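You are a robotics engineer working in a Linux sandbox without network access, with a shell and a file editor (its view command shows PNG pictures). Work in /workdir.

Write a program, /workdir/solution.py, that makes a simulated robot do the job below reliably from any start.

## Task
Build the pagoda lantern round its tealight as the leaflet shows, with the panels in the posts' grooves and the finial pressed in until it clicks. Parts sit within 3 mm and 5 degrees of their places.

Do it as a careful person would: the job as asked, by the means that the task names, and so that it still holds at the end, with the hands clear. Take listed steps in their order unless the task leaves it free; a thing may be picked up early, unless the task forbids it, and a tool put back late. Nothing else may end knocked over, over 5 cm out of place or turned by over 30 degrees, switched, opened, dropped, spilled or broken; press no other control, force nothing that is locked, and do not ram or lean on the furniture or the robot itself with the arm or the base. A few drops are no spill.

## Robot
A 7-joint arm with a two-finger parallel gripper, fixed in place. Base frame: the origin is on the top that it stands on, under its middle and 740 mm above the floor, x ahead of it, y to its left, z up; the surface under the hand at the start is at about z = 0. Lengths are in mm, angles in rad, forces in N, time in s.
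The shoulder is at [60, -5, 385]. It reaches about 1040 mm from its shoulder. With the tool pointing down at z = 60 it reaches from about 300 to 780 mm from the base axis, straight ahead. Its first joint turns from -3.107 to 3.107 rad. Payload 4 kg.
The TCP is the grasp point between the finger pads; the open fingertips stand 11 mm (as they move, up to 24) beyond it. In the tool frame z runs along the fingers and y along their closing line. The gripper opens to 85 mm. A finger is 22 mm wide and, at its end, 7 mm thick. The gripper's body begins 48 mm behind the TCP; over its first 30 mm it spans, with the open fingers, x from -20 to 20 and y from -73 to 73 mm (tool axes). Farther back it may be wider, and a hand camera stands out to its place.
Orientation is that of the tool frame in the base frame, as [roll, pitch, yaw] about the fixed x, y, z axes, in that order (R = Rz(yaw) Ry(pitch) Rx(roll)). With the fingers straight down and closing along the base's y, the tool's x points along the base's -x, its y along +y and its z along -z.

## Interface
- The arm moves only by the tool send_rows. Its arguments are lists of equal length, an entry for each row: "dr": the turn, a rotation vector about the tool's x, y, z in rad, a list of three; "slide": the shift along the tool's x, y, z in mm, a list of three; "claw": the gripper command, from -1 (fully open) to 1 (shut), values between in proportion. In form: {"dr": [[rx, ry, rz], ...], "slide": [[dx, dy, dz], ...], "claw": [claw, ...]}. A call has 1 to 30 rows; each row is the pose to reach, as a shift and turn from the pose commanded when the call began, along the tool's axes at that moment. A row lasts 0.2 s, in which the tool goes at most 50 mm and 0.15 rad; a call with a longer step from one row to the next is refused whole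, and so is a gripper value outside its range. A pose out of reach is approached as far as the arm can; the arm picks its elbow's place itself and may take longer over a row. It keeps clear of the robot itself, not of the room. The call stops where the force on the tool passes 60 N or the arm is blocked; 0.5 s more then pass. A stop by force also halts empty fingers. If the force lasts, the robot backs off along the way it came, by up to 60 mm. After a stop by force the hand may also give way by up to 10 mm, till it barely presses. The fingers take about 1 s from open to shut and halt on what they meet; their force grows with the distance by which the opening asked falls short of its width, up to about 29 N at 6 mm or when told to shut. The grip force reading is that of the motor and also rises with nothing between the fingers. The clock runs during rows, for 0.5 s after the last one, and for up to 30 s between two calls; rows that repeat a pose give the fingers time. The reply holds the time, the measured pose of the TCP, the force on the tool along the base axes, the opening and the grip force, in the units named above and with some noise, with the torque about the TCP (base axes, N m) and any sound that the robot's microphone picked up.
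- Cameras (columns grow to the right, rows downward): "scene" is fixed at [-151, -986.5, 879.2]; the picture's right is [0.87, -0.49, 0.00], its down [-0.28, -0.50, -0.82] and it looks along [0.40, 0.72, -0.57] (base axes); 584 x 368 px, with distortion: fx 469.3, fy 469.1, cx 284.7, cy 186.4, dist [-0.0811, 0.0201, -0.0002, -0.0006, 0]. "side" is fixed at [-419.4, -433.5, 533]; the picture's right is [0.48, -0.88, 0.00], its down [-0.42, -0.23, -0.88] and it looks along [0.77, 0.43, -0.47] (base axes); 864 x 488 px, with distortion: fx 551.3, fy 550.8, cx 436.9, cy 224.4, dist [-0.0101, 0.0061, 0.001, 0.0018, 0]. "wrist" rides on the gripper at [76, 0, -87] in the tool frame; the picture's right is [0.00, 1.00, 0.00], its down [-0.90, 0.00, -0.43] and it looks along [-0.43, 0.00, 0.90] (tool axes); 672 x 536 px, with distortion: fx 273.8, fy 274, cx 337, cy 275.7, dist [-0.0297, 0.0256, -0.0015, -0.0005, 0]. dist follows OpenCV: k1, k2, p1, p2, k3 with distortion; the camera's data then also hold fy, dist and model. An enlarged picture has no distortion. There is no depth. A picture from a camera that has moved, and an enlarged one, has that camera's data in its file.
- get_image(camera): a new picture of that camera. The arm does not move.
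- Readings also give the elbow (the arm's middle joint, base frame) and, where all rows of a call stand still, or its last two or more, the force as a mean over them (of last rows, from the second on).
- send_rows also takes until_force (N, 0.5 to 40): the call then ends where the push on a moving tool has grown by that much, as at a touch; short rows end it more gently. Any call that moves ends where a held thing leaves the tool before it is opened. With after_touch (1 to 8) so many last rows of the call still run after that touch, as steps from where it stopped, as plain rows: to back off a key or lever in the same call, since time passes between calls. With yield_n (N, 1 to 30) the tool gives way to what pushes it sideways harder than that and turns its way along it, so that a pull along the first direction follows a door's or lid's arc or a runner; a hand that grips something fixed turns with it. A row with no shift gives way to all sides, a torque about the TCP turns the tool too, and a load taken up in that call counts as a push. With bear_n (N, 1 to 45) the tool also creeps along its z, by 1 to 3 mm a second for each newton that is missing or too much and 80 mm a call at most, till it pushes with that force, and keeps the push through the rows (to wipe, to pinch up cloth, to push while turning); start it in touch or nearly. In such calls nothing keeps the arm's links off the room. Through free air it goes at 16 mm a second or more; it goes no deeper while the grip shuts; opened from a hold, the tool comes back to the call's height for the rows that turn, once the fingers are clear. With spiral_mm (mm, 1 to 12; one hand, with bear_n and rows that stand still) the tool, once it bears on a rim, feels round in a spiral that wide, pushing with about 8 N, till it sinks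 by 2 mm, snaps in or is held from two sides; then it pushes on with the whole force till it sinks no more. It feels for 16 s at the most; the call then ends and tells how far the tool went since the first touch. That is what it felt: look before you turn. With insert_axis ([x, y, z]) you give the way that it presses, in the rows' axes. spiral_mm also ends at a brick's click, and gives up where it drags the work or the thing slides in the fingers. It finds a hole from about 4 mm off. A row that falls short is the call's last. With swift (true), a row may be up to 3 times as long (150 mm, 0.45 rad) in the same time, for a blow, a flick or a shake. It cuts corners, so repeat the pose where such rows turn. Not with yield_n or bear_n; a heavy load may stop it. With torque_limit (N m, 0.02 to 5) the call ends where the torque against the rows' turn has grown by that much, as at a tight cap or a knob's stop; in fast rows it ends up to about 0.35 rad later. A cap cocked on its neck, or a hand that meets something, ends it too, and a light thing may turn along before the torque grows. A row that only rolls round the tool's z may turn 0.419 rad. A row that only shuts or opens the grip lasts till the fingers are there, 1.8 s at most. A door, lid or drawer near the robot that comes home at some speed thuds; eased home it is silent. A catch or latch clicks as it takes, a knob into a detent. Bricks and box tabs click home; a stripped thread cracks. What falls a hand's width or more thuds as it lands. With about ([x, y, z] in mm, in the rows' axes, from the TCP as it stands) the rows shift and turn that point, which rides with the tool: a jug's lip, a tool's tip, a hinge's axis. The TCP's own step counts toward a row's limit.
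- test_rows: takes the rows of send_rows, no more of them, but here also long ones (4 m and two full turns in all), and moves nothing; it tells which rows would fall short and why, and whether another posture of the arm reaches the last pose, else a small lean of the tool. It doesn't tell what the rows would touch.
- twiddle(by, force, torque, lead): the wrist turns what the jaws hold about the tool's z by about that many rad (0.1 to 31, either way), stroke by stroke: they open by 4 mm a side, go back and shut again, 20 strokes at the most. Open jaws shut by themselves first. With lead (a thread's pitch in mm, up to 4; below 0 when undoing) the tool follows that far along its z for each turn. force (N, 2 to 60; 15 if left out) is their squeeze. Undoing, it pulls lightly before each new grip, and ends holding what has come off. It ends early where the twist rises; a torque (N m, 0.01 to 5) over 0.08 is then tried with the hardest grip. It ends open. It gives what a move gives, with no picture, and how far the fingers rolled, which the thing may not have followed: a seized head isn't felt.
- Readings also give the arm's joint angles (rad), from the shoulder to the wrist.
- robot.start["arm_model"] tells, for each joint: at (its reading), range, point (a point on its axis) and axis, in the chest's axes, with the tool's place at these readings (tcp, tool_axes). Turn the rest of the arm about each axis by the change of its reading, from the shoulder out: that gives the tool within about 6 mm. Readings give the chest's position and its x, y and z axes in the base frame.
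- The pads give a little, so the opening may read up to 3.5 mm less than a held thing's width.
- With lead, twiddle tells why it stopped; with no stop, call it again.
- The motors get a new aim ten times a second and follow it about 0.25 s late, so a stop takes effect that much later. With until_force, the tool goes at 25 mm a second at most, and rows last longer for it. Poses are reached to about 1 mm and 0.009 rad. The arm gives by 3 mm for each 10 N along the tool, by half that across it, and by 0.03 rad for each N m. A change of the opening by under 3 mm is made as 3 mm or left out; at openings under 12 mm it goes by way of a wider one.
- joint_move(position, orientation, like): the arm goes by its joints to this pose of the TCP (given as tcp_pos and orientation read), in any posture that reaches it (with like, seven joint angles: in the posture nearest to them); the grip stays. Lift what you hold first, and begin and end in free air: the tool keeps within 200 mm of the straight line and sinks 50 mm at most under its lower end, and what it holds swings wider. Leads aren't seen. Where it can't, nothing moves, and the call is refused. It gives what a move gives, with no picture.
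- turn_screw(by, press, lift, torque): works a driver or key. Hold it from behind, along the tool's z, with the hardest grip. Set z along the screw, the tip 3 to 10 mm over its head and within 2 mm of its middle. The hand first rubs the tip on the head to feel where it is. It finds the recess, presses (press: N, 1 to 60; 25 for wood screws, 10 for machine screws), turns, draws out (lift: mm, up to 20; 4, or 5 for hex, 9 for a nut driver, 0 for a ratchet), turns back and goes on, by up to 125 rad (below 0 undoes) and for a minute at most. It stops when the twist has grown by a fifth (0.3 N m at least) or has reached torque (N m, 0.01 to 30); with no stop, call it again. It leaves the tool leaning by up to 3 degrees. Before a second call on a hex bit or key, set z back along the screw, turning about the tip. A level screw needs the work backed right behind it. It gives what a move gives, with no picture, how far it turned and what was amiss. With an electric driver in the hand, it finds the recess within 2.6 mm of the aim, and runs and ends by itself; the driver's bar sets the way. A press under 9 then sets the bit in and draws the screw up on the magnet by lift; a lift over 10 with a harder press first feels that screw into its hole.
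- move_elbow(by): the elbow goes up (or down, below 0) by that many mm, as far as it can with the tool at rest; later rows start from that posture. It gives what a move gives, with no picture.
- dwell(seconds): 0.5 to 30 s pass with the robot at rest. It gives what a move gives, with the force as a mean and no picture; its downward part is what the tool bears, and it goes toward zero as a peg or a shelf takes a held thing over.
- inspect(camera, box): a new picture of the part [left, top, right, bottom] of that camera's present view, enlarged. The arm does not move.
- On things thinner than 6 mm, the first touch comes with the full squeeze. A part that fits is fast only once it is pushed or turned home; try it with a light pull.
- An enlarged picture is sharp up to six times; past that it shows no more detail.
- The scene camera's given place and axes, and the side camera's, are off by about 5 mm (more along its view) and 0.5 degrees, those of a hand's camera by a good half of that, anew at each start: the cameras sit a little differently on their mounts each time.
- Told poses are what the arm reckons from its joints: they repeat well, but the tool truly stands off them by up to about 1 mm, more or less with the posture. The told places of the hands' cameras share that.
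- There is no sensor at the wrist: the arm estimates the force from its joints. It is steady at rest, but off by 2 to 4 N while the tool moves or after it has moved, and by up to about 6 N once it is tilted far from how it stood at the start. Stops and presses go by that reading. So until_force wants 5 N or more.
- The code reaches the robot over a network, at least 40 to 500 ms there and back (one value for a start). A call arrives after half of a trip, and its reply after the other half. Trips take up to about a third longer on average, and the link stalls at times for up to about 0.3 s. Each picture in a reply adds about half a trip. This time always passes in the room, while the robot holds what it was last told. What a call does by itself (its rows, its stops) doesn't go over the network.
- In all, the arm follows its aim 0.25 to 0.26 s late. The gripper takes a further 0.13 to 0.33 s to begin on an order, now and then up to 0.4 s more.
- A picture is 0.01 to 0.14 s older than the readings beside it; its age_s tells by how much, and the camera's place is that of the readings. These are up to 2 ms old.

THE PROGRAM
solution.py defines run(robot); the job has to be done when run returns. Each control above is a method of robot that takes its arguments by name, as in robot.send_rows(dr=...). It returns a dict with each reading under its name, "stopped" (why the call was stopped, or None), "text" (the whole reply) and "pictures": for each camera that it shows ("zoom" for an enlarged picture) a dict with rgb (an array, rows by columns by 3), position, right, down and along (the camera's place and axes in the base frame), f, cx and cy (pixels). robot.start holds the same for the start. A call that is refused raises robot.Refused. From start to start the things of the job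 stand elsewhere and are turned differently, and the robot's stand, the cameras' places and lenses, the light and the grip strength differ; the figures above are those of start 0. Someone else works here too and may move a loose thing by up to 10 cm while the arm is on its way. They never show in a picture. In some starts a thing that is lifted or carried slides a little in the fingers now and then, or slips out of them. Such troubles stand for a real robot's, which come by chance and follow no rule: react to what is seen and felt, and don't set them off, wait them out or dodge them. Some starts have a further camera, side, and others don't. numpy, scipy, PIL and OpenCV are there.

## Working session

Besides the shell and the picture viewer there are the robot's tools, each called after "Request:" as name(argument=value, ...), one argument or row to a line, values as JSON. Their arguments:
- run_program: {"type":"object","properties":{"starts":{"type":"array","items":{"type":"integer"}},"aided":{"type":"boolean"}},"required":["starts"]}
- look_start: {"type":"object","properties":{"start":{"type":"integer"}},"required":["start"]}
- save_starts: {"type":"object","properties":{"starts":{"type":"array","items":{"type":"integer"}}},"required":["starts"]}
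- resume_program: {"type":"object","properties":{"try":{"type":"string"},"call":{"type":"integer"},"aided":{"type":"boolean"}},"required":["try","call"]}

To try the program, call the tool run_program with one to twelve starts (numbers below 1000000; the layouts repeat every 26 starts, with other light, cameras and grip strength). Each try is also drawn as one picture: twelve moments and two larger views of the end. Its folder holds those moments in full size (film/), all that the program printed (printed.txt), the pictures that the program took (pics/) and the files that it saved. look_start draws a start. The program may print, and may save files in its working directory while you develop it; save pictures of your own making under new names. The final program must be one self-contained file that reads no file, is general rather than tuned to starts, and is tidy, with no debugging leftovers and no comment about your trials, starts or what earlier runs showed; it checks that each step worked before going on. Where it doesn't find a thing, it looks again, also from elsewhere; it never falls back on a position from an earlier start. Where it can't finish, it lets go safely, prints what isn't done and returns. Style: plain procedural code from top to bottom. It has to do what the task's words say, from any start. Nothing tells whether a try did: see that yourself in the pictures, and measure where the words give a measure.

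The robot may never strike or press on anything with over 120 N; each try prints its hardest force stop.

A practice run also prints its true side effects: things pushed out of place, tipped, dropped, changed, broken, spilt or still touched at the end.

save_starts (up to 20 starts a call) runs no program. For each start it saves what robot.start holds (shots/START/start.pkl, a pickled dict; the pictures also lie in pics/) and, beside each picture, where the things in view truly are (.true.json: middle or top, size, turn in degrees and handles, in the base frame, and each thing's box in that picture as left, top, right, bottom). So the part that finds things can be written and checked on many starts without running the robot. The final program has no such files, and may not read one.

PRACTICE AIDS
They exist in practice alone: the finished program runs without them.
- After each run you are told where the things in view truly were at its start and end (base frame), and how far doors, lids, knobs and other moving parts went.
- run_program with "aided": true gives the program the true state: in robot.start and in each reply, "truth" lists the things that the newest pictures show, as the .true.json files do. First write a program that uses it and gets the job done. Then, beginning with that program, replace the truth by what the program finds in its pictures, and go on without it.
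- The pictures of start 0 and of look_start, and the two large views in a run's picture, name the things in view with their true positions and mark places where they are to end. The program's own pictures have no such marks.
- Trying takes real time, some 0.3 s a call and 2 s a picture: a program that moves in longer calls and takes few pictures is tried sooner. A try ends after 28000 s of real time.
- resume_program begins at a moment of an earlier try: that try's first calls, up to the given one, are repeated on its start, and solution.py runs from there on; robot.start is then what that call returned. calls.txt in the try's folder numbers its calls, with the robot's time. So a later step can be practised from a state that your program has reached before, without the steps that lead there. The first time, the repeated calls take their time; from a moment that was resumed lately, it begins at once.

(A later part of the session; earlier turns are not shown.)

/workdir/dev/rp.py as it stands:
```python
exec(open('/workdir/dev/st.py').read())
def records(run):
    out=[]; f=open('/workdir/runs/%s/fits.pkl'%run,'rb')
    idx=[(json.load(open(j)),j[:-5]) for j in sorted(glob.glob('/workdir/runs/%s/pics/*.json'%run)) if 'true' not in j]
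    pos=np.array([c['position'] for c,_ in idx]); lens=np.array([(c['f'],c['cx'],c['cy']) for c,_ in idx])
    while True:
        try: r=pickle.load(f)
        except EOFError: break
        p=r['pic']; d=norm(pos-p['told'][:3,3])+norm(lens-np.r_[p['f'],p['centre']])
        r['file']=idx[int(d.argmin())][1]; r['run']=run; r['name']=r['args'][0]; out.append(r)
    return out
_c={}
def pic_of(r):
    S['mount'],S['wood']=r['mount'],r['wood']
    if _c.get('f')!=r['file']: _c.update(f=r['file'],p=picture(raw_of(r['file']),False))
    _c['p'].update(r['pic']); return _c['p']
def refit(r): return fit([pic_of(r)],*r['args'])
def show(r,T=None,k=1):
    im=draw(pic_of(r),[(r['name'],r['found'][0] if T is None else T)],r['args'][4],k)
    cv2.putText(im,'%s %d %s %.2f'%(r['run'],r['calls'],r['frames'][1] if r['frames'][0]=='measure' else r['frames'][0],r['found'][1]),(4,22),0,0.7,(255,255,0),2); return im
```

```bash
cd /workdir && cat dev/src/80_run.py dev/src/55_spot.py
```

```text
# ---------------------------------------------------------------- the job
# A step: the part, what it goes on, its poses there, how deep it goes in, and how far back, outward
# and up from its way in it is held so that the hand's camera sees both clearly.

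POSTS = [pose(yaw=90 * k) @ pose(SOCKET_AT, SOCKET_AT, SOCKET_FLOOR) for k in range(4)]
PANELS = [pose(yaw=90 * k) @ pose(0, SOCKET_AT, PLINTH_TOP) for k in range(4)]
POST_TOP = SOCKET_FLOOR + POST_LENGTH
STEPS = ([('tealight', 'plinth', [pose(z=RECESS_FLOOR)], PLINTH_TOP - RECESS_FLOOR, (0, 0, 22))]
         + [('post', 'plinth', POSTS, PLINTH_TOP - SOCKET_FLOOR, (20, 0, 16))] * 4
         + [('panel', 'plinth', PANELS, POST_TOP - PLINTH_TOP, (15, 36, 30))] * 4
         + [('large roof', 'plinth', [pose(z=POST_TOP - 7)], 7, (70, 0, 25)),
            ('upper storey', 'large roof', [pose(z=45)], 9, (10, 0, 22)),
            ('small roof', 'upper storey', [pose(z=43)], 7, (55, 0, 20)),
            ('finial', 'small roof', [pose(z=35)], 10, (0, 0, 16))])


def begin(robot):
    S.clear()
    S.update(robot=robot, claw=-1.0, held=None, clicked=False, things=[], racks=[], wide=[], filled=np.ones(MAP_CELLS, bool),
             table=np.zeros(MAP_CELLS[:2], bool), model=robot.start['arm_model'])
    S['filled'][box_distance(grid_points(CELL, 80), np.eye(4), STAND) < 50] = False
    note(dict(robot.start, **{'joint angles': S['model']['at']}))
    shots = robot.start['pictures']
    S['mount'] = S['told mount'] = inv(S['hand']) @ camera_pose(shots['wrist'])
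    S['lens'] = picture(shots['wrist'], True)
    S['fixed'] = [picture(shots[name], False) for name in shots if name != 'wrist']
    for pic in S['fixed']:
        pic['wood'] = wood_colour(pic)
    map_walls(S['fixed'])
    carve(S['fixed'])
    draw_in()
    S['wood'] = wood_colour(snap())


def find_kit():
    """Find the plinth, set the hand's camera right by it, and find the parts. False if there is no plinth."""
    pics = survey()
    find('plinth', 1, pics)
    for _ in range(4):
        plinth = loose('plinth')
        if plinth and calibrate(plinth[0]):
            plinth[0]['built'] = True
            break
        find_again('plinth', plinth[0]['pose'][:3, 3] if plinth else None)
    else:
        return False
    for name, count in KIT.items():
        if name != 'plinth':
            find(name, count, pics)
    carve(S['fixed'] + S['wide'])
    make_room(built('plinth')[0])
    return True


def look_round(thing):
    """Map what stands near a thing, the wooden holder included."""
    if look_down_on(middle(thing), 300):
        pic = wide_picture()
        if not loose('holder'):
            find('holder', 1, [pic], middle(thing), 150)


def free_spots(thing):
    """Points on bare table with room for a thing, the nearest first."""
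    size = norm(np.ptp(outline(thing['name'], np.eye(4)), axis=0)[:2 if 'roof' in thing['name'] else 3]) / 2
    ground = grid_points(40).reshape(-1, 3)
    ground = ground[(np.abs(norm(ground - SHOULDER * (1, 1, 0)) - 440) < 140) & (ground[:, 0] > 100)]
    rings = [ground + (r * np.cos(a), r * np.sin(a), 18) for r in (0, size / 2 + 15, size + 30) for a in np.arange(8) * np.pi / 4]
    ground = ground[room_at(np.array(rings), np.zeros(len(ground)), (thing,)).min(axis=0) > 12]
    return ground[np.argsort(norm(ground - middle(thing)))]


def rests_at(spot, rests):
    """The poses in which a part lies on that spot in one of these ways."""
    return [pose(*spot, yaw) @ rest for rest in rests for yaw in range(0, 360, 30)]


def alike(name, poses):
    """Those poses and the ones that look the same."""
    poses = poses + [end_for_end(name, T) for T in poses if name in LENGTH]
    return [T @ variant for T in poses for variant in variants(name)]


def set_down(T):
    """Put the held part on the table at that pose. False if it is still held."""
    thing, out = S['held'], inv(S['grip'])
    if travel(raised(T, 30) @ out) and holding():
        see_held(snap(outline(thing['name'], S['hand'] @ S['grip'], 8)))
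        out = inv(S['grip'])
        follow([raised(T, h) @ out for h in np.r_[25:5:-5, 5:-8:-1]], until_force=6)
        height = (S['hand'] @ S['grip'])[2, 3] - T[2, 3]
        log('set down', height)
        if holding() and height < 10:
            let_go()
            thing['pose'] = T
        elif holding():
            go(raised(S['aim'], 25), 5)
    return not holding()


def shift(thing, goals, rise):
    """Move a thing that can't be brought to its goal as it lies to a spot from which it can."""
    name, holds, way = thing['name'], holds_on(thing, True), None
    forget([thing])
    for spot, rest in product(free_spots(thing)[:60:4] if holds else (), LIES[name]):
        there = [dict(name=name, pose=T) for T in rests_at(spot, [rest])]
        onward = sorted(filter(None, (plan(other, holds_on(other), goals, rise) for other in there)), key=lambda way: way.cost)
        onward = alike(name, [way.thing['pose'] for way in onward if way.cost < onward[0].cost + 25][:8])
        way = plan(thing, holds, onward, 30) if onward else None
        if way:
            break
    S['things'].append(thing)
    outcome = take(way) if way else None
    if outcome == 'held':
        set_down(onward[way.goal])
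    return outcome


def put_back(thing):
    """Set the held part down on a free spot."""
    for spot in free_spots(thing)[:40:4]:
        poses = alike(thing['name'], rests_at(spot, LIES[thing['name']]))
        cost = place_trouble(poses, S['grip'][None], thing, S['pinch'], 30)[0]
        if not holding() or (cost.min() < np.inf and set_down(poses[cost.argmin()])):
            break


def build(name, base_name, places, depth, view):
    """Take one part of a kind and put it in one of the places that are still empty."""
    base = built(base_name)[0]
    places = [local for local in places if all(norm((base['pose'] @ local - other['pose'])[:3, 3]) > 15 for other in built(name))]
    options = [local @ variant for local in places for variant in variants(name)]
    thing, looked, rise = None, False, depth + view[2]
    for _ in range(8):
        if not loose(name) and not find_again(name, None):
            return False
        if name in ('tealight', 'finial') and not looked:
            looked = True
            look_round(loose(name)[0])
        goals = [base['pose'] @ option for option in options]
        parts = [part for part in loose(name) if part is thing] or loose(name)
        way = min(filter(None, (plan(part, holds_on(part), goals, rise) for part in parts)), key=lambda way: way.cost, default=None)
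        if not way and not looked:
            looked = True
            look_round(parts[0])
            look_round(base)
            continue
        thing = way.thing if way else parts[0]
        outcome = take(way) if way else shift(thing, goals, rise)
        if outcome is None:
            return False
        if way and outcome == 'held':
            outcome = put(base, options[way.goal], depth, view)
        if outcome == 'placed':
            thing['built'] = True
            return True
        if holding():
            put_back(thing)
            if holding():
                return False
            find_lantern()
        if outcome == 'gone':
            find_again(name, middle(thing) * (1, 1, 0))
    return False


def site_trouble(T):
    """How awkward the worst of the lantern's lower parts is to place with the plinth at T."""
    worst = 0
    for name, _, places, depth, view in STEPS[1], STEPS[5], STEPS[9]:
        _, grips, cost = grasps(name, np.eye(4), PINCH[name])
        cost = cost[:, None] + place_trouble([T @ local for local in places], grips, dict(name=name), PINCH[name], depth + view[2])
        worst = max(worst, cost.min(axis=0).max())
    return worst


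def fingertip_poses(point, leans):
    """Poses of the shut hand that have its lowest corner level with the point and its tips round it."""
    bearing = heading(point - SHOULDER)
    return np.array([hand_pose(point + 11 * np.sin(np.radians(abs(lean))) * Z, bearing + spin, lean) @ pose(z=-fingertip(0))
                     for lean in leans for spin in (0, 30, -30, 60, -60, 90, -90, 120, -120, 150, -150)])


def make_room(plinth):
    """Where the robot's stand leaves no room to build, slide the plinth a little, by a fingertip in its recess."""
    everything, S['things'] = S['things'], [thing for thing in S['things'] if thing is not plinth]
    rim = apply(plinth['pose'], [(x, y, 20) for x in (-68, 0, 68) for y in (-68, 0, 68)])
    now, best = site_trouble(plinth['pose']), None
    for distance in (40, 80, 120):
        moves = [pose(yaw=a)[:3, 0] * distance for a in range(0, 360, 20)] if now > 45 and not best else ()
        moves = [d for d in moves if room_at(np.vstack([rim + d / 2, rim + d]), np.zeros(18)).min() > 12]
        best = min(filter(lambda p: p[0] < min(now - 20, 80), ((site_trouble(shifted(plinth['pose'], d)), d) for d in moves)),
                   key=lambda p: p[0], default=best)
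    S['things'] = everything
    log('site', now, best)
    if best:
        d = best[1] * (1 + 10 / norm(best[1]))
        hands = fingertip_poses(apply(plinth['pose'], (RECESS_FLOOR + 1.5) * Z), (0, 12, -12, 22, -22, 30, -30))
        cost = sum(trouble(pose(*end) @ hands, plinth, Pinch(Z, 0, 0, 0), 30) for end in (0 * d, d))
        set_gap(0)
        if cost.min() < np.inf and travel(raised(hands[cost.argmin()], 25)):
            go(hands[cost.argmin()], 4, until_force=7)
            log('in recess', S['hand'][:3, 3] - hands[cost.argmin()][:3, 3], S['reply']['wrist_force'])
            go(shifted(S['aim'], d), 4, until_force=28)
            log('slid', S['hand'][:3, 3] - hands[cost.argmin()][:3, 3], S['reply']['wrist_force'])
            go(raised(S['aim'], 30), 6)
            plinth['pose'] = shifted(plinth['pose'], best[1])
        set_gap(85)
        find_lantern()


def withdraw():
    """Lower whatever is still held till it rests and let it go; then take the hand up and away."""
    if holding():
        foot = outline(S['held']['name'], S['hand'] @ S['grip'])[:, 2].min()
        go(raised(S['aim'], -foot - 3), 4, until_force=6)
        let_go()
    bearing = polar(S['hand'])[0]
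    first_clear(from_polar(np.array([(bearing * share, 400, 440, 0, 0, 0) for share in (1, 0.5, 0)])))


def finish(steps):
    """Carry out the steps in their order. Gives what is left undone."""
    for done, step in enumerate(steps):
        checkpoint(len([t for t in S['things'] if t.get('built')]))  # dev
        if not build(*step):
            return 'not in place: ' + ', '.join(left[0] for left in steps[done:])
    checkpoint(len([t for t in S['things'] if t.get('built')]))  # dev
    return None if press_home(built('finial')[0]) else 'the finial was not heard to click'


def run(robot):
    robot = Counted(robot)  # dev
    begin(robot)
    try:
        undone = finish(STEPS) if find_kit() else 'the plinth was not found, so nothing is built'
    except robot.Refused as refusal:
        undone = f'the lantern is unfinished, as a move was refused: {refusal}'
    withdraw()
    report()  # dev
    print('Not done: ' + undone if undone else 'The lantern is built and the finial clicked.')


# ---------------------------------------------------------------- finding parts in wide pictures
# How a part may rest: its pose, how far a turn changes its looks, and a level slice through it
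# as its colour, its height, the half sizes of its outline and those of a hole in it.

RESTS = {
    'plinth': [(pose(), 90, 'pale', 24, (68, 68), (15, 15))],
    'tealight': [(pose(), 0, 'pale', 15, (17, 17), (0, 0))],
    'post': [(pose(z=RACK_FLOOR), 0, 'navy', 105, (8, 8), (0, 0))],
    'panel': [(pose(z=RACK_FLOOR), 180, 'pale', 102, (39, 3), (0, 0))],
    'large roof': [(pose(), 90, 'blue', 14, (76, 76), (22, 22))],
    'upper storey': [(pose(), 90, 'pale', 48, (21, 21), (0, 0))],
    'small roof': [(pose(), 90, 'blue', 12, (50, 50), (10, 10))],
    'finial': [(pose(-20.6, 0, 16.3, pitch=105), 180, 'gold', 10, (17, 8), (0, 0))],
    'holder': [(pose(), 0, 'pit', 18, (3, 3), (0, 0))]}
SLICE = 2.5
# The poses in which a part rests on bare table.
LIES = {'tealight': [pose(), pose(-8, 0, 19, pitch=90)], 'post': [pose(), pose(-58, 0, 8, pitch=90)],
        'panel': [pose(0, 49, 1.5, roll=90)], 'large roof': [pose()], 'upper storey': [pose(), pose(-25, 0, 21, pitch=90)],
        'small roof': [pose()], 'finial': [RESTS['finial'][0][0]]}


def level_slice(pics, paint, z):
    """How much each place at that height shows the colour, as a mean over the pictures."""
    size = int(MAP_CELLS[1] * CELL / SLICE), int(MAP_CELLS[0] * CELL / SLICE)
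    total, count = np.zeros(size[::-1], np.float32), np.zeros(size[::-1], np.float32)
    plane = np.array([[0, SLICE, MAP_CORNER[0]], [SLICE, 0, MAP_CORNER[1]], [0, 0, z], [0, 0, 1]])
    for pic in pics:
        lens = np.array([[pic['f'], 0, pic['centre'][0]], [0, pic['f'], pic['centre'][1]], [0, 0, 1]])
        to_pixels = lens @ (inv(eye(pic)) @ plane)[:3]
        ahead = np.add.outer(to_pixels[2, 1] * np.arange(size[1]), to_pixels[2, 0] * np.arange(size[0])) + to_pixels[2, 2] > 0
        mask = unmasked(pic)
        both = cv2.warpPerspective(np.dstack([colour(pic, paint) * mask, mask]), to_pixels, size,
                                   flags=cv2.INTER_LINEAR | cv2.WARP_INVERSE_MAP)
        total += both[..., 0] * ahead
        count += both[..., 1] * ahead
    return np.where(count > 0.5, total / np.maximum(count, 0.5), 0.2).astype(np.float32)


def likeness(level, outer, hole, yaw):
    """By how much the colour within the outline passes that beside it and in its hole."""
    reach = int((norm(np.array(outer)) + 16) / SLICE)
    steps = np.arange(-reach, reach + 1) * SLICE
    local = np.stack(np.meshgrid(steps, steps, indexing='ij'), axis=-1) @ pose(yaw=yaw)[:2, :2]
    beyond = np.abs(local) - outer
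    in_hole = (np.abs(local) < hole).all(axis=2)
    zones = [(beyond <= 0).all(axis=2) & ~in_hole] + [in_hole] * (hole[0] > 0)
    zones += [(beyond[..., 1 - i] <= 3) & (beyond[..., i] > 3) & (beyond[..., i] < 13) & (s * local[..., i] > 0)
              for i in (0, 1) for s in (1, -1)]
    means = np.array([cv2.filter2D(level, -1, (zone / zone.sum()).astype(np.float32)) for zone in zones])
    return means[0] - 0.6 * means[1:].max(axis=0) - 0.4 * means[1:].mean(axis=0)


def guesses(pics, name, count, near=None, radius=0.0, floor=0.0):
    """The poses at which the pictures' colours look most like the part, as (score, pose)."""
    ground = grid_points(SLICE)
    distance = norm(ground - SHOULDER * (1, 1, 0))
    allowed = (distance < 880) & (ground[..., 0] - SHOULDER[0] > -0.5 * distance) & (np.kron(S['walls'], np.ones((4, 4))) > 0)
    allowed &= (np.abs(ground[..., :2] - PLATE[:2]) > PLATE[3:5] - 10).any(axis=2)
    if near is not None:
        allowed &= norm(ground[..., :2] - near[:2]) < radius
    for other in S['things']:
        if other is not S['held']:
            close = allowed & (norm(ground - other['pose'][:3, 3] * (1, 1, 0)) < 130)
            allowed[close] = box_distance(ground[close], other['pose'], hull(other['name']) + (0, 0, 0, 0, 0, 300)) > 4
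    found = []
    for rest, period, paint, z, outer, hole in RESTS[name]:
        level = level_slice(pics, paint, floor + z)
        yaws = np.arange(0, max(period, 1), 7.5)
        scores = np.array([likeness(level, outer, hole, yaw) for yaw in yaws])
        best = np.where(allowed, scores.max(axis=0), 0)
        for _ in range(count):
            i, j = np.unravel_index(best.argmax(), best.shape)
            if best[i, j] > 0.12:
                found.append((float(best[i, j]), pose(*ground[i, j, :2], floor, yaws[scores[:, i, j].argmax()]) @ rest))
            best[norm(ground - ground[i, j]) < max(max(outer), 22)] = 0
    return sorted(found, key=lambda guess: -guess[0])[:count]


def fresh_colour(pic, name):
    """Above 0 where the picture shows the part's colour, below 0 where it doesn't, and 0 where the
    view is barred or something known has that colour."""
    paint, shown = MODELS[name]['colour'], unmasked(pic)
    known = np.zeros_like(shown)
    uv = project(pic, MAP_CORNER + np.argwhere(S['distance'] == 0) * CELL)
    known[tuple(np.rint(uv[within(pic, uv)]).astype(int).T[::-1])] = 1
    known = cv2.dilate(known, np.ones((17, 17)))
    for thing in S['things']:
        if thing['name'] != 'holder' and (paint in ('pale', MODELS[thing['name']]['colour']) or 'roof' in thing['name']):
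            for box in apply(thing['pose'], corners(hull(thing['name']) + (0, 0, 0, 2, 2, 2))):
                fill_box(known, pic, box, 1)
    value = colour(pic, paint) - 0.45
    return np.where(value > 0, value * (1 - known), 1.5 * value) * shown


def fallen_guesses(pics, name, near, radius, step):
    """Poses of any tilt at which the part would cover the most of its colour that nothing known accounts for."""
    rng, fields = np.random.default_rng(0), [fresh_colour(pic, name) for pic in pics]

    def evidence(points):
        uvs = [project(pic, points) for pic in pics]
        seen = [within(pic, uv) for pic, uv in zip(pics, uvs)]
        return sum(lookup(field, uv) * there for field, uv, there in zip(fields, uvs, seen)) / np.maximum(sum(seen), 3)

    def merit(R, t):
        points = inner @ R.as_matrix().transpose(0, 2, 1) + t[:, None]
        lowest = points[..., 2].min(axis=1)
        return evidence(points).mean(axis=1) - 0.02 * np.maximum(1 - lowest, 0) - 0.004 * np.maximum(lowest - 30, 0)

    ground = grid_points(step).reshape(-1, 3)
    ground = ground[(norm(ground[:, :2] - near[:2]) < radius) & (ndimage.map_coordinates(S['walls'], ((ground - MAP_CORNER) / CELL).T[:2], order=0) > 0)]
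    seeds = np.vstack([ground[evidence(ground + z * Z) > 0.12] + z * Z for z in step * np.arange(0.5, 20)])
    if not len(seeds):
        return []
    inner = box_edges(hull(name) - (0, 0, 0, 2.5, 2.5, 2.5) * (hull(name) > 3), 9)
    inner = inner[rng.permutation(len(inner))[:48]]
    centre, count = inner.mean(axis=0), 24000
    inner -= centre
    level = Rotation.from_matrix([rest[:3, :3] for rest in LIES[name]])[rng.integers(len(LIES[name]), size=count // 2)]
    R = Rotation.concatenate([Rotation.from_rotvec(rng.uniform(0, 2 * np.pi, (count // 2, 1)) * Z) * level,
                              Rotation.from_quat(rng.normal(size=(count // 2, 4)))])
    t = seeds[rng.integers(len(seeds), size=count)] - R.apply(inner[rng.integers(len(inner), size=count)])
    kept = np.argsort(-merit(R, t))[:200]
    R, t = R[kept], t[kept]
    for scale in (10, 8, 6, 4, 3, 2, 1.5):
        change = rng.normal(size=(200, 40, 6)) * scale * (np.arange(40) / 40)[:, None]
        R = Rotation.from_rotvec(change[..., 3:].reshape(-1, 3) / norm(inner).max()) * R[np.repeat(np.arange(200), 40)]
        t = (t[:, None] + change[..., :3]).reshape(-1, 3)
        merits = merit(R, t).reshape(200, 40)
        kept = np.arange(200) * 40 + merits.argmax(axis=1)
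        R, t, merits = R[kept], t[kept], merits.max(axis=1)
    found = []
    for k in np.argsort(-merits):
        T = twist(np.r_[t[k], R[k].as_rotvec()]) @ pose(*-centre)
        points = apply(T, inner + centre)
        if merits[k] > 0.05 and all(norm(points[:, None] - other).min(axis=1).max() > 3 * step for _, other in found):
            found.append((T, points))
    return [T for T, _ in found[:8]]
```

```bash
cd /workdir && cat dev/src/30_vision.py; cat dev/fv.py
```

```text
# ---------------------------------------------------------------- pictures

def camera_pose(raw):
    T = np.eye(4)
    T[:3, :3] = Rotation.from_matrix(np.array([raw['right'], raw['down'], raw['along']]).T).as_matrix()
    T[:3, 3] = raw['position']
    return T


def picture(raw, on_hand):
    """A picture without distortion, with the hand's pose and opening if it rode on the hand."""
    rgb, f = np.ascontiguousarray(raw['rgb'], np.uint8), float(raw['f'])
    if raw.get('dist') is not None:
        given = np.array([[f, 0, raw['cx']], [0, raw.get('fy', f), raw['cy']], [0, 0, 1]])
        wanted = np.array([[f, 0, raw['cx']], [0, f, raw['cy']], [0, 0, 1]])
        maps = cv2.initUndistortRectifyMap(given, np.array(raw['dist'], float), None, wanted, rgb.shape[1::-1], cv2.CV_32FC1)
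        rgb = cv2.remap(rgb, *maps, cv2.INTER_LINEAR, borderMode=cv2.BORDER_REPLICATE)
    pic = dict(rgb=rgb.astype(np.float32), f=f, centre=np.array([raw['cx'], raw['cy']], float),
               told=camera_pose(raw), hand=None)
    if on_hand:
        pic.update(hand=pic['told'] @ inv(S['told mount']), gap=S['gap'])
        pic['hand'][:3, 3] = S['hand'][:3, 3]
        S['hand'] = pic['hand']
    return pic


def eye(pic):
    return pic['told'] if pic['hand'] is None else pic['hand'] @ S['mount']


def project(pic, points):
    local = apply(inv(eye(pic)), points)
    depth = np.maximum(local[..., 2:], 1e-3)
    return local[..., :2] / depth * pic['f'] + pic['centre']


def within(pic, uv, border=0):
    height, width = pic['rgb'].shape[:2]
    return ((uv[..., 0] >= border) & (uv[..., 0] <= width - 1 - border)
            & (uv[..., 1] >= border) & (uv[..., 1] <= height - 1 - border))


def lookup(image, uv):
    u = np.clip(np.rint(uv[..., 0]), 0, image.shape[1] - 1).astype(np.intp)
    v = np.clip(np.rint(uv[..., 1]), 0, image.shape[0] - 1).astype(np.intp)
    return image[v, u]


def step_up(value, low, high):
    return np.clip((value - low) / (high - low), 0, 1)


def tones(pic):
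    """Warmth and yellowness of each pixel, measured against the table's wood."""
    if 'tones' not in pic:
        r, g, b = np.log(cv2.GaussianBlur(np.float32(pic['rgb']), (0, 0), 0.7) + 6).transpose(2, 0, 1)
        red, blue = pic.get('wood') or S['wood']
        pic['tones'] = (r - b - red - blue, (g - b - blue) - 1.25 * (r - g - red))
    return pic['tones']


def colour(pic, name):
    """How much each pixel looks like that colour, from 0 to 1."""
    if name not in pic:
        warmth, yellow = tones(pic)
        if name == 'pale':
            found = step_up(warmth, 0.0, -0.45)
        elif name == 'blue':
            found = step_up(yellow, -0.02, -0.12) * step_up(warmth, -0.5, -0.7)
        elif name == 'navy':
            found = step_up(yellow, -0.08, -0.3) * step_up(warmth, 0.0, -0.3)
        elif name == 'pit':
            grey = pic['rgb'].mean(axis=2).astype(np.uint8)
            wood = cv2.blur((warmth > -0.3).astype(np.float32), (21, 21))
            found = step_up(grey / (cv2.medianBlur(grey, 21) + 1.0), 0.8, 0.5) * step_up(wood, 0.7, 0.9)
        else:
            found = step_up(yellow, 0.12, 0.3) * step_up(warmth, -0.35, -0.1)
        pic[name] = found.astype(np.float32)
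    return pic[name]


def fingertip(gap):
    """How far the fingertips stand beyond the TCP at that opening."""
    return float(np.sqrt(57.5 ** 2 - (gap / 2 - 5.7) ** 2) - 33.2)


def hand_boxes(gap):
    tip, inner = fingertip(gap), gap / 2
    boxes = [block(38, 40, -145, -70), block(20, 40, -75, -47)]
    for s in (1, -1):
        boxes += [block(11, 3.75, tip - 37.5, tip, y=s * (inner + 3.75)),
                  block(9, 4, tip - 37.5, tip - 6, y=s * (inner + 10)),
                  block(19.5, 16, -75, tip - 37, y=s * (inner + 16.5)),
                  block(14, 20, -90, tip - 45, y=s * min(inner + 26, 53))]
    return boxes


def corners(boxes):
    signs = np.array([(a, b, c) for a in (-1, 1) for b in (-1, 1) for c in (-1, 1)])
    return boxes[:, None, :3] + boxes[:, None, 3:] * signs


def fill_box(image, pic, box, value):
    """Paint a box, given by its corners, into an image of the picture's size."""
    if (apply(inv(eye(pic)), box)[:, 2] > 5).all():
        cv2.fillConvexPoly(image, cv2.convexHull(np.rint(project(pic, box)).astype(np.int32)), float(value))
    return image


def unmasked(pic):
    """1 where the picture shows the room and 0 where it shows the hand or the robot's stand."""
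    mask = np.ones(pic['rgb'].shape[:2], np.float32)
    for box in corners(STAND):
        fill_box(mask, pic, box, 0)
    if pic['hand'] is not None:
        for box in apply(pic['hand'], corners(np.array(hand_boxes(pic['gap'])[1:]) + (0, 0, 0, 2, 2, 2))):
            fill_box(mask, pic, box, 0)
    return mask


def hidden(origin, points, T, boxes, margin):
    """Which points are hidden from the origin by these boxes, which stand at pose T."""
    if not len(points) or not len(boxes):
        return np.zeros(len(points), bool)
    back, boxes = inv(T), np.array(boxes)
    start = apply(back, origin)
    way = (apply(back, points) - start)[:, None]
    way = np.where(np.abs(way) < 1e-9, 1e-9, way)
    half = np.maximum(boxes[:, 3:] + margin, 0.05)
    a, b = (boxes[:, :3] - half - start) / way, (boxes[:, :3] + half - start) / way
    enter, leave = np.minimum(a, b).max(axis=2), np.maximum(a, b).min(axis=2)
    return ((enter < leave) & (enter < 1) & (leave > 0)).any(axis=1)


def in_sight(pic, points, others=()):
    """Which points the picture shows, with the hand and the other things (pose, boxes) in the way."""
    origin = eye(pic)[:3, 3]
    seen = within(pic, project(pic, points), 4)
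    if pic['hand'] is not None:
        seen[seen] = ~hidden(origin, points[seen], pic['hand'], hand_boxes(pic['gap']), 0.4)
    for T, boxes in others:
        seen[seen] = ~hidden(origin, points[seen], T, boxes, 0.5)
    return seen


# ---------------------------------------------------------------- fitting a shape to pictures

def ball_outlines(balls, origin):
    """Points, outward normals and directions of the outline of a chain of balls on the z axis."""
    rows = []
    for z, radius in balls:
        view = origin - z * Z
        distance = norm(view)
        view = view / distance
        a = np.cross(view, X if abs(view[0]) < 0.9 else Y)
        a /= norm(a)
        angle = np.linspace(0, 2 * np.pi, int(8 + 5 * radius), endpoint=False)[:, None]
        out = np.cos(angle) * a + np.sin(angle) * np.cross(view, a)
        rows.append(np.hstack([z * Z + radius * (out + view * radius / distance), out, np.cross(view, out)]))
    return np.vstack(rows).reshape(-1, 3, 3).transpose(1, 0, 2)


def contour(pic, model, T, others=()):
    """The model's edges as the picture should show them: the points in the part's frame, their
    pixels, their normals in the picture (outward), and whether the colour changes across them."""
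    origin = apply(inv(T), eye(pic)[:3, 3])
    rows = model['edges']
    point, way, face_a, face_b, rounding, kind = *rows[:, :12].reshape(-1, 4, 3).transpose(1, 0, 2), *rows[:, 12:].T
    view = origin - point
    view /= norm(view)[:, None]
    facing_a, facing_b = (face_a * view).sum(axis=1), (face_b * view).sum(axis=1)
    bounding = (facing_a > 0) != (facing_b > 0)
    across = np.cross(way, view)
    across /= norm(across)[:, None] + 1e-9
    between = face_a + face_b
    out = np.where(((kind == RIM) & ~bounding)[:, None], face_b - face_a, between)
    across *= np.where((across * out).sum(axis=1) < 0, -1, 1)[:, None]
    bulge = np.where(bounding[:, None], across, between / norm(between)[:, None])
    point = point + rounding[:, None] * (bulge - between)
    coloured = (kind == RIM) | ((kind != PLAIN) & bounding)
    keep = (bounding | ((facing_a > 0) & (kind != SMOOTH))) & (np.abs((way * view).sum(axis=1)) < 0.99)
    point, way, across, coloured = point[keep], way[keep], across[keep], coloured[keep]
    if 'balls' in model:
        more, out, along = ball_outlines(model['balls'], origin)
        point, way, across = np.vstack([point, more]), np.vstack([way, along]), np.vstack([across, out])
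        coloured = np.r_[coloured, np.ones(len(more), bool)]
        ray = (point - origin) / norm(point - origin)[:, None]
        miss = norm(np.cross(model['balls'][:, :1] * Z - origin, ray[:, None]))
        keep = (miss > model['balls'][:, 1] - 0.1).all(axis=1)
        point, way, across, coloured = point[keep], way[keep], across[keep], coloured[keep]
    keep = ~hidden(origin, point + 0.15 * across, np.eye(4), model['solids'], -0.1)
    keep &= in_sight(pic, apply(T, point), others)
    point, way, across, coloured = point[keep], way[keep], across[keep], coloured[keep]
    uv = project(pic, apply(T, point))
    along = project(pic, apply(T, point + 0.1 * way)) - uv
    normal = along[:, ::-1] * (1, -1) / (norm(along)[:, None] + 1e-12)
    normal *= np.where(((project(pic, apply(T, point + 0.1 * across)) - uv) * normal).sum(axis=1) < 0, -1, 1)[:, None]
    return point, uv, normal, coloured


def pixel_motion(pic, T, points):
    """How the points' pixels move with a small shift and turn of the frame T that they are given in."""
    C = inv(eye(pic)) @ T
    local = apply(C, points)
    moves = np.concatenate([np.tile(np.eye(3), (len(points), 1, 1)), np.cross(np.eye(3), points[:, None])], axis=1)
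    moves = moves @ C[:3, :3].T
    depth = local[:, None, 2:]
    return (pic['f'] * (moves[..., :2] - local[:, None, :2] * moves[..., 2:] / depth) / depth).transpose(0, 2, 1)


def edge_offsets(pic, uv, normal, reach):
    """How far along each normal the nearest clear edge lies, in pixels, and how strong it is."""
    steps = np.arange(-np.ceil(reach) - 3, np.ceil(reach) + 3.1, 0.5)
    profile = 0
    for side in (-1.2, 0, 1.2):
        at = (uv[:, None] + steps[:, None] * normal[:, None] + side * normal[:, None, ::-1] * (1, -1)).astype(np.float32)
        profile = profile + cv2.remap(pic['rgb'], at[..., 0], at[..., 1], cv2.INTER_LINEAR, borderMode=cv2.BORDER_REPLICATE) / 3
    slope = norm(ndimage.gaussian_filter1d(profile, 1.4, axis=1, order=1, mode='nearest')) * 2
    peak = (slope[:, 1:-1] >= slope[:, :-2]) & (slope[:, 1:-1] > slope[:, 2:]) & (np.abs(steps[1:-1]) <= reach)
    merit = np.where(peak, slope[:, 1:-1] * np.exp(-(steps[1:-1] / reach) ** 2), 0)
    best, row = merit.argmax(axis=1) + 1, np.arange(len(uv))
    before, at, after = slope[row, best - 1], slope[row, best], slope[row, best + 1]
    offset = steps[best] + 0.25 * np.clip((after - before) / (2 * at - before - after + 1e-6), -1, 1)
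    shade = np.clip(130 / (profile.mean(axis=(1, 2)) + 10), 1, 1.8)
    return offset, np.where(merit.max(axis=1) > 0, at * shade, 0)


def edge_energy(pic, blur):
    key = ('energy', blur)
    if key not in pic:
        smooth = cv2.GaussianBlur(pic['rgb'], (0, 0), 0.8)
        gx, gy = cv2.Sobel(smooth, -1, 1, 0, scale=1 / 8), cv2.Sobel(smooth, -1, 0, 1, scale=1 / 8)
        xx, xy, yy = (gx * gx).sum(axis=2), (gx * gy).sum(axis=2), (gy * gy).sum(axis=2)
        field = np.dstack([xx - yy, 2 * xy]) / (xx + yy + 60)[..., None]
        pic[key] = cv2.GaussianBlur(field, (0, 0), blur) * np.float32(np.hypot(blur, 1.5) / 1.5)
    return pic[key]


def search(pics, model, frame, local, spread, others):
    """The frame near this one at which the edges and colour borders of the part that stands at
    local in it agree best with the pictures."""
    rng = np.random.default_rng(0)
    centre, width = np.zeros(6), spread.copy()
    for _ in range(4):
        tries = centre + rng.uniform(-2, 2, (2500, 6)) * width
        tries[0] = centre
        merit, samples = np.zeros(len(tries)), 0
        now = frame @ twist(centre)
        for pic in pics:
            point, uv, normal, coloured = contour(pic, model, now @ local, others)
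            some = rng.permutation(len(point))[:160]
            if len(some) < 6:
                continue
            point, uv, normal, coloured = point[some], uv[some], normal[some], coloured[some]
            motion = pixel_motion(pic, now, apply(local, point))
            blur = float(np.clip(np.round(0.3 * np.median(norm(np.einsum('nij,ni->nj', motion, normal) * width))), 1, 6))
            at = (uv + np.tensordot(tries - centre, motion, (1, 2))).astype(np.float32)
            double = np.c_[normal[:, 0] ** 2 - normal[:, 1] ** 2, 2 * normal[:, 0] * normal[:, 1]]
            merit += np.minimum((lookup(edge_energy(pic, blur), at) * double).sum(axis=2), 1).sum(axis=1)
            paint = cv2.GaussianBlur(colour(pic, model['colour']), (0, 0), 0.6 * blur)
            out = normal[coloured] * (1 + blur)
            merit += 1.5 * np.maximum(lookup(paint, at[:, coloured] - out) - lookup(paint, at[:, coloured] + out), 0).sum(axis=1)
            samples += len(some)
        centre = tries[np.argmax(merit / max(samples, 1) - 0.008 * ((tries / spread) ** 2).sum(axis=1))]
        width = width * 0.42
    return frame @ twist(centre)


def fit(pics, name, T, prior, spread, others=(), coarse=True):
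    """Fit a part to pictures. spread says how far it may be from T, as three shifts and three
    turns of the frame prior. Gives its pose, the share of its edges that were found, and the
    information matrix of that frame."""
    model, local = MODELS[name], inv(prior) @ T
    spread = np.r_[spread[:3], np.radians(spread[3:])]
    frame = search(pics, model, prior, local, spread, others) if coarse else prior
    share, information = 0.0, np.diag(spread ** -2)
    for reach in (4, 3, 2.5, 2, 2):
        rows, offsets, strengths = [], [], []
        for pic in pics:
            point, uv, normal, _ = contour(pic, model, frame @ local, others)
            if len(point):
                offset, strength = edge_offsets(pic, uv, normal, reach)
                rows.append(np.einsum('nij,ni->nj', pixel_motion(pic, frame, apply(local, point)), normal))
                offsets.append(offset)
                strengths.append(strength)
        if sum(map(len, rows)) < 12:
            return T, 0.0, information
        rows, offsets, strengths = np.vstack(rows), np.concatenate(offsets), np.concatenate(strengths)
        trust, away, change = step_up(strengths, 3, 16), untwist(inv(prior) @ frame), np.zeros(6)
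        for scale in (reach, 0.5 * reach, 0.35 * reach):
            weight = trust / (1 + ((offsets - rows @ change) / scale) ** 2) ** 2
            information = rows.T @ (rows * weight[:, None]) + np.diag(spread ** -2)
            change = np.linalg.solve(information, rows.T @ (weight * offsets) - away / spread ** 2)
        frame = frame @ twist(change)
        close = np.abs(offsets - rows @ change) < np.maximum(1.0, 0.25 * norm(rows[:, :3]))
        share = float(np.mean(close & (strengths > 5)))
    return frame @ local, share, information
# usage: fv.py run_start call [k] [x0 y0 x1 y1 as fractions] -> out/a.png with all fits of that call
import sys
exec(open('/workdir/dev/rp.py').read())
R=records(sys.argv[1]); ims=[]
k=float(sys.argv[3]) if len(sys.argv)>3 else 1
for c in map(int,sys.argv[2].split(',')):
    rs=[r for r in R if r['calls']==c]
    p=pic_of(rs[0])
    print(c,[(r['name'],round(r['found'][1],2)) for r in rs],p['f'],polar(p['hand']).round())
    im=draw(p,[(r['name'],r['found'][0]) for r in rs],(),int(k))
    if len(sys.argv)>4:
        b=list(map(float,sys.argv[4:8])); h,w=im.shape[:2]; im=im[int(b[1]*h):int(b[3]*h),int(b[0]*w):int(b[2]*w)]
    ims.append(im)
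from PIL import Image
h=min(i.shape[0] for i in ims)
Image.fromarray(np.hstack([i[:h] for i in ims])).save('/workdir/out/a.png')
```

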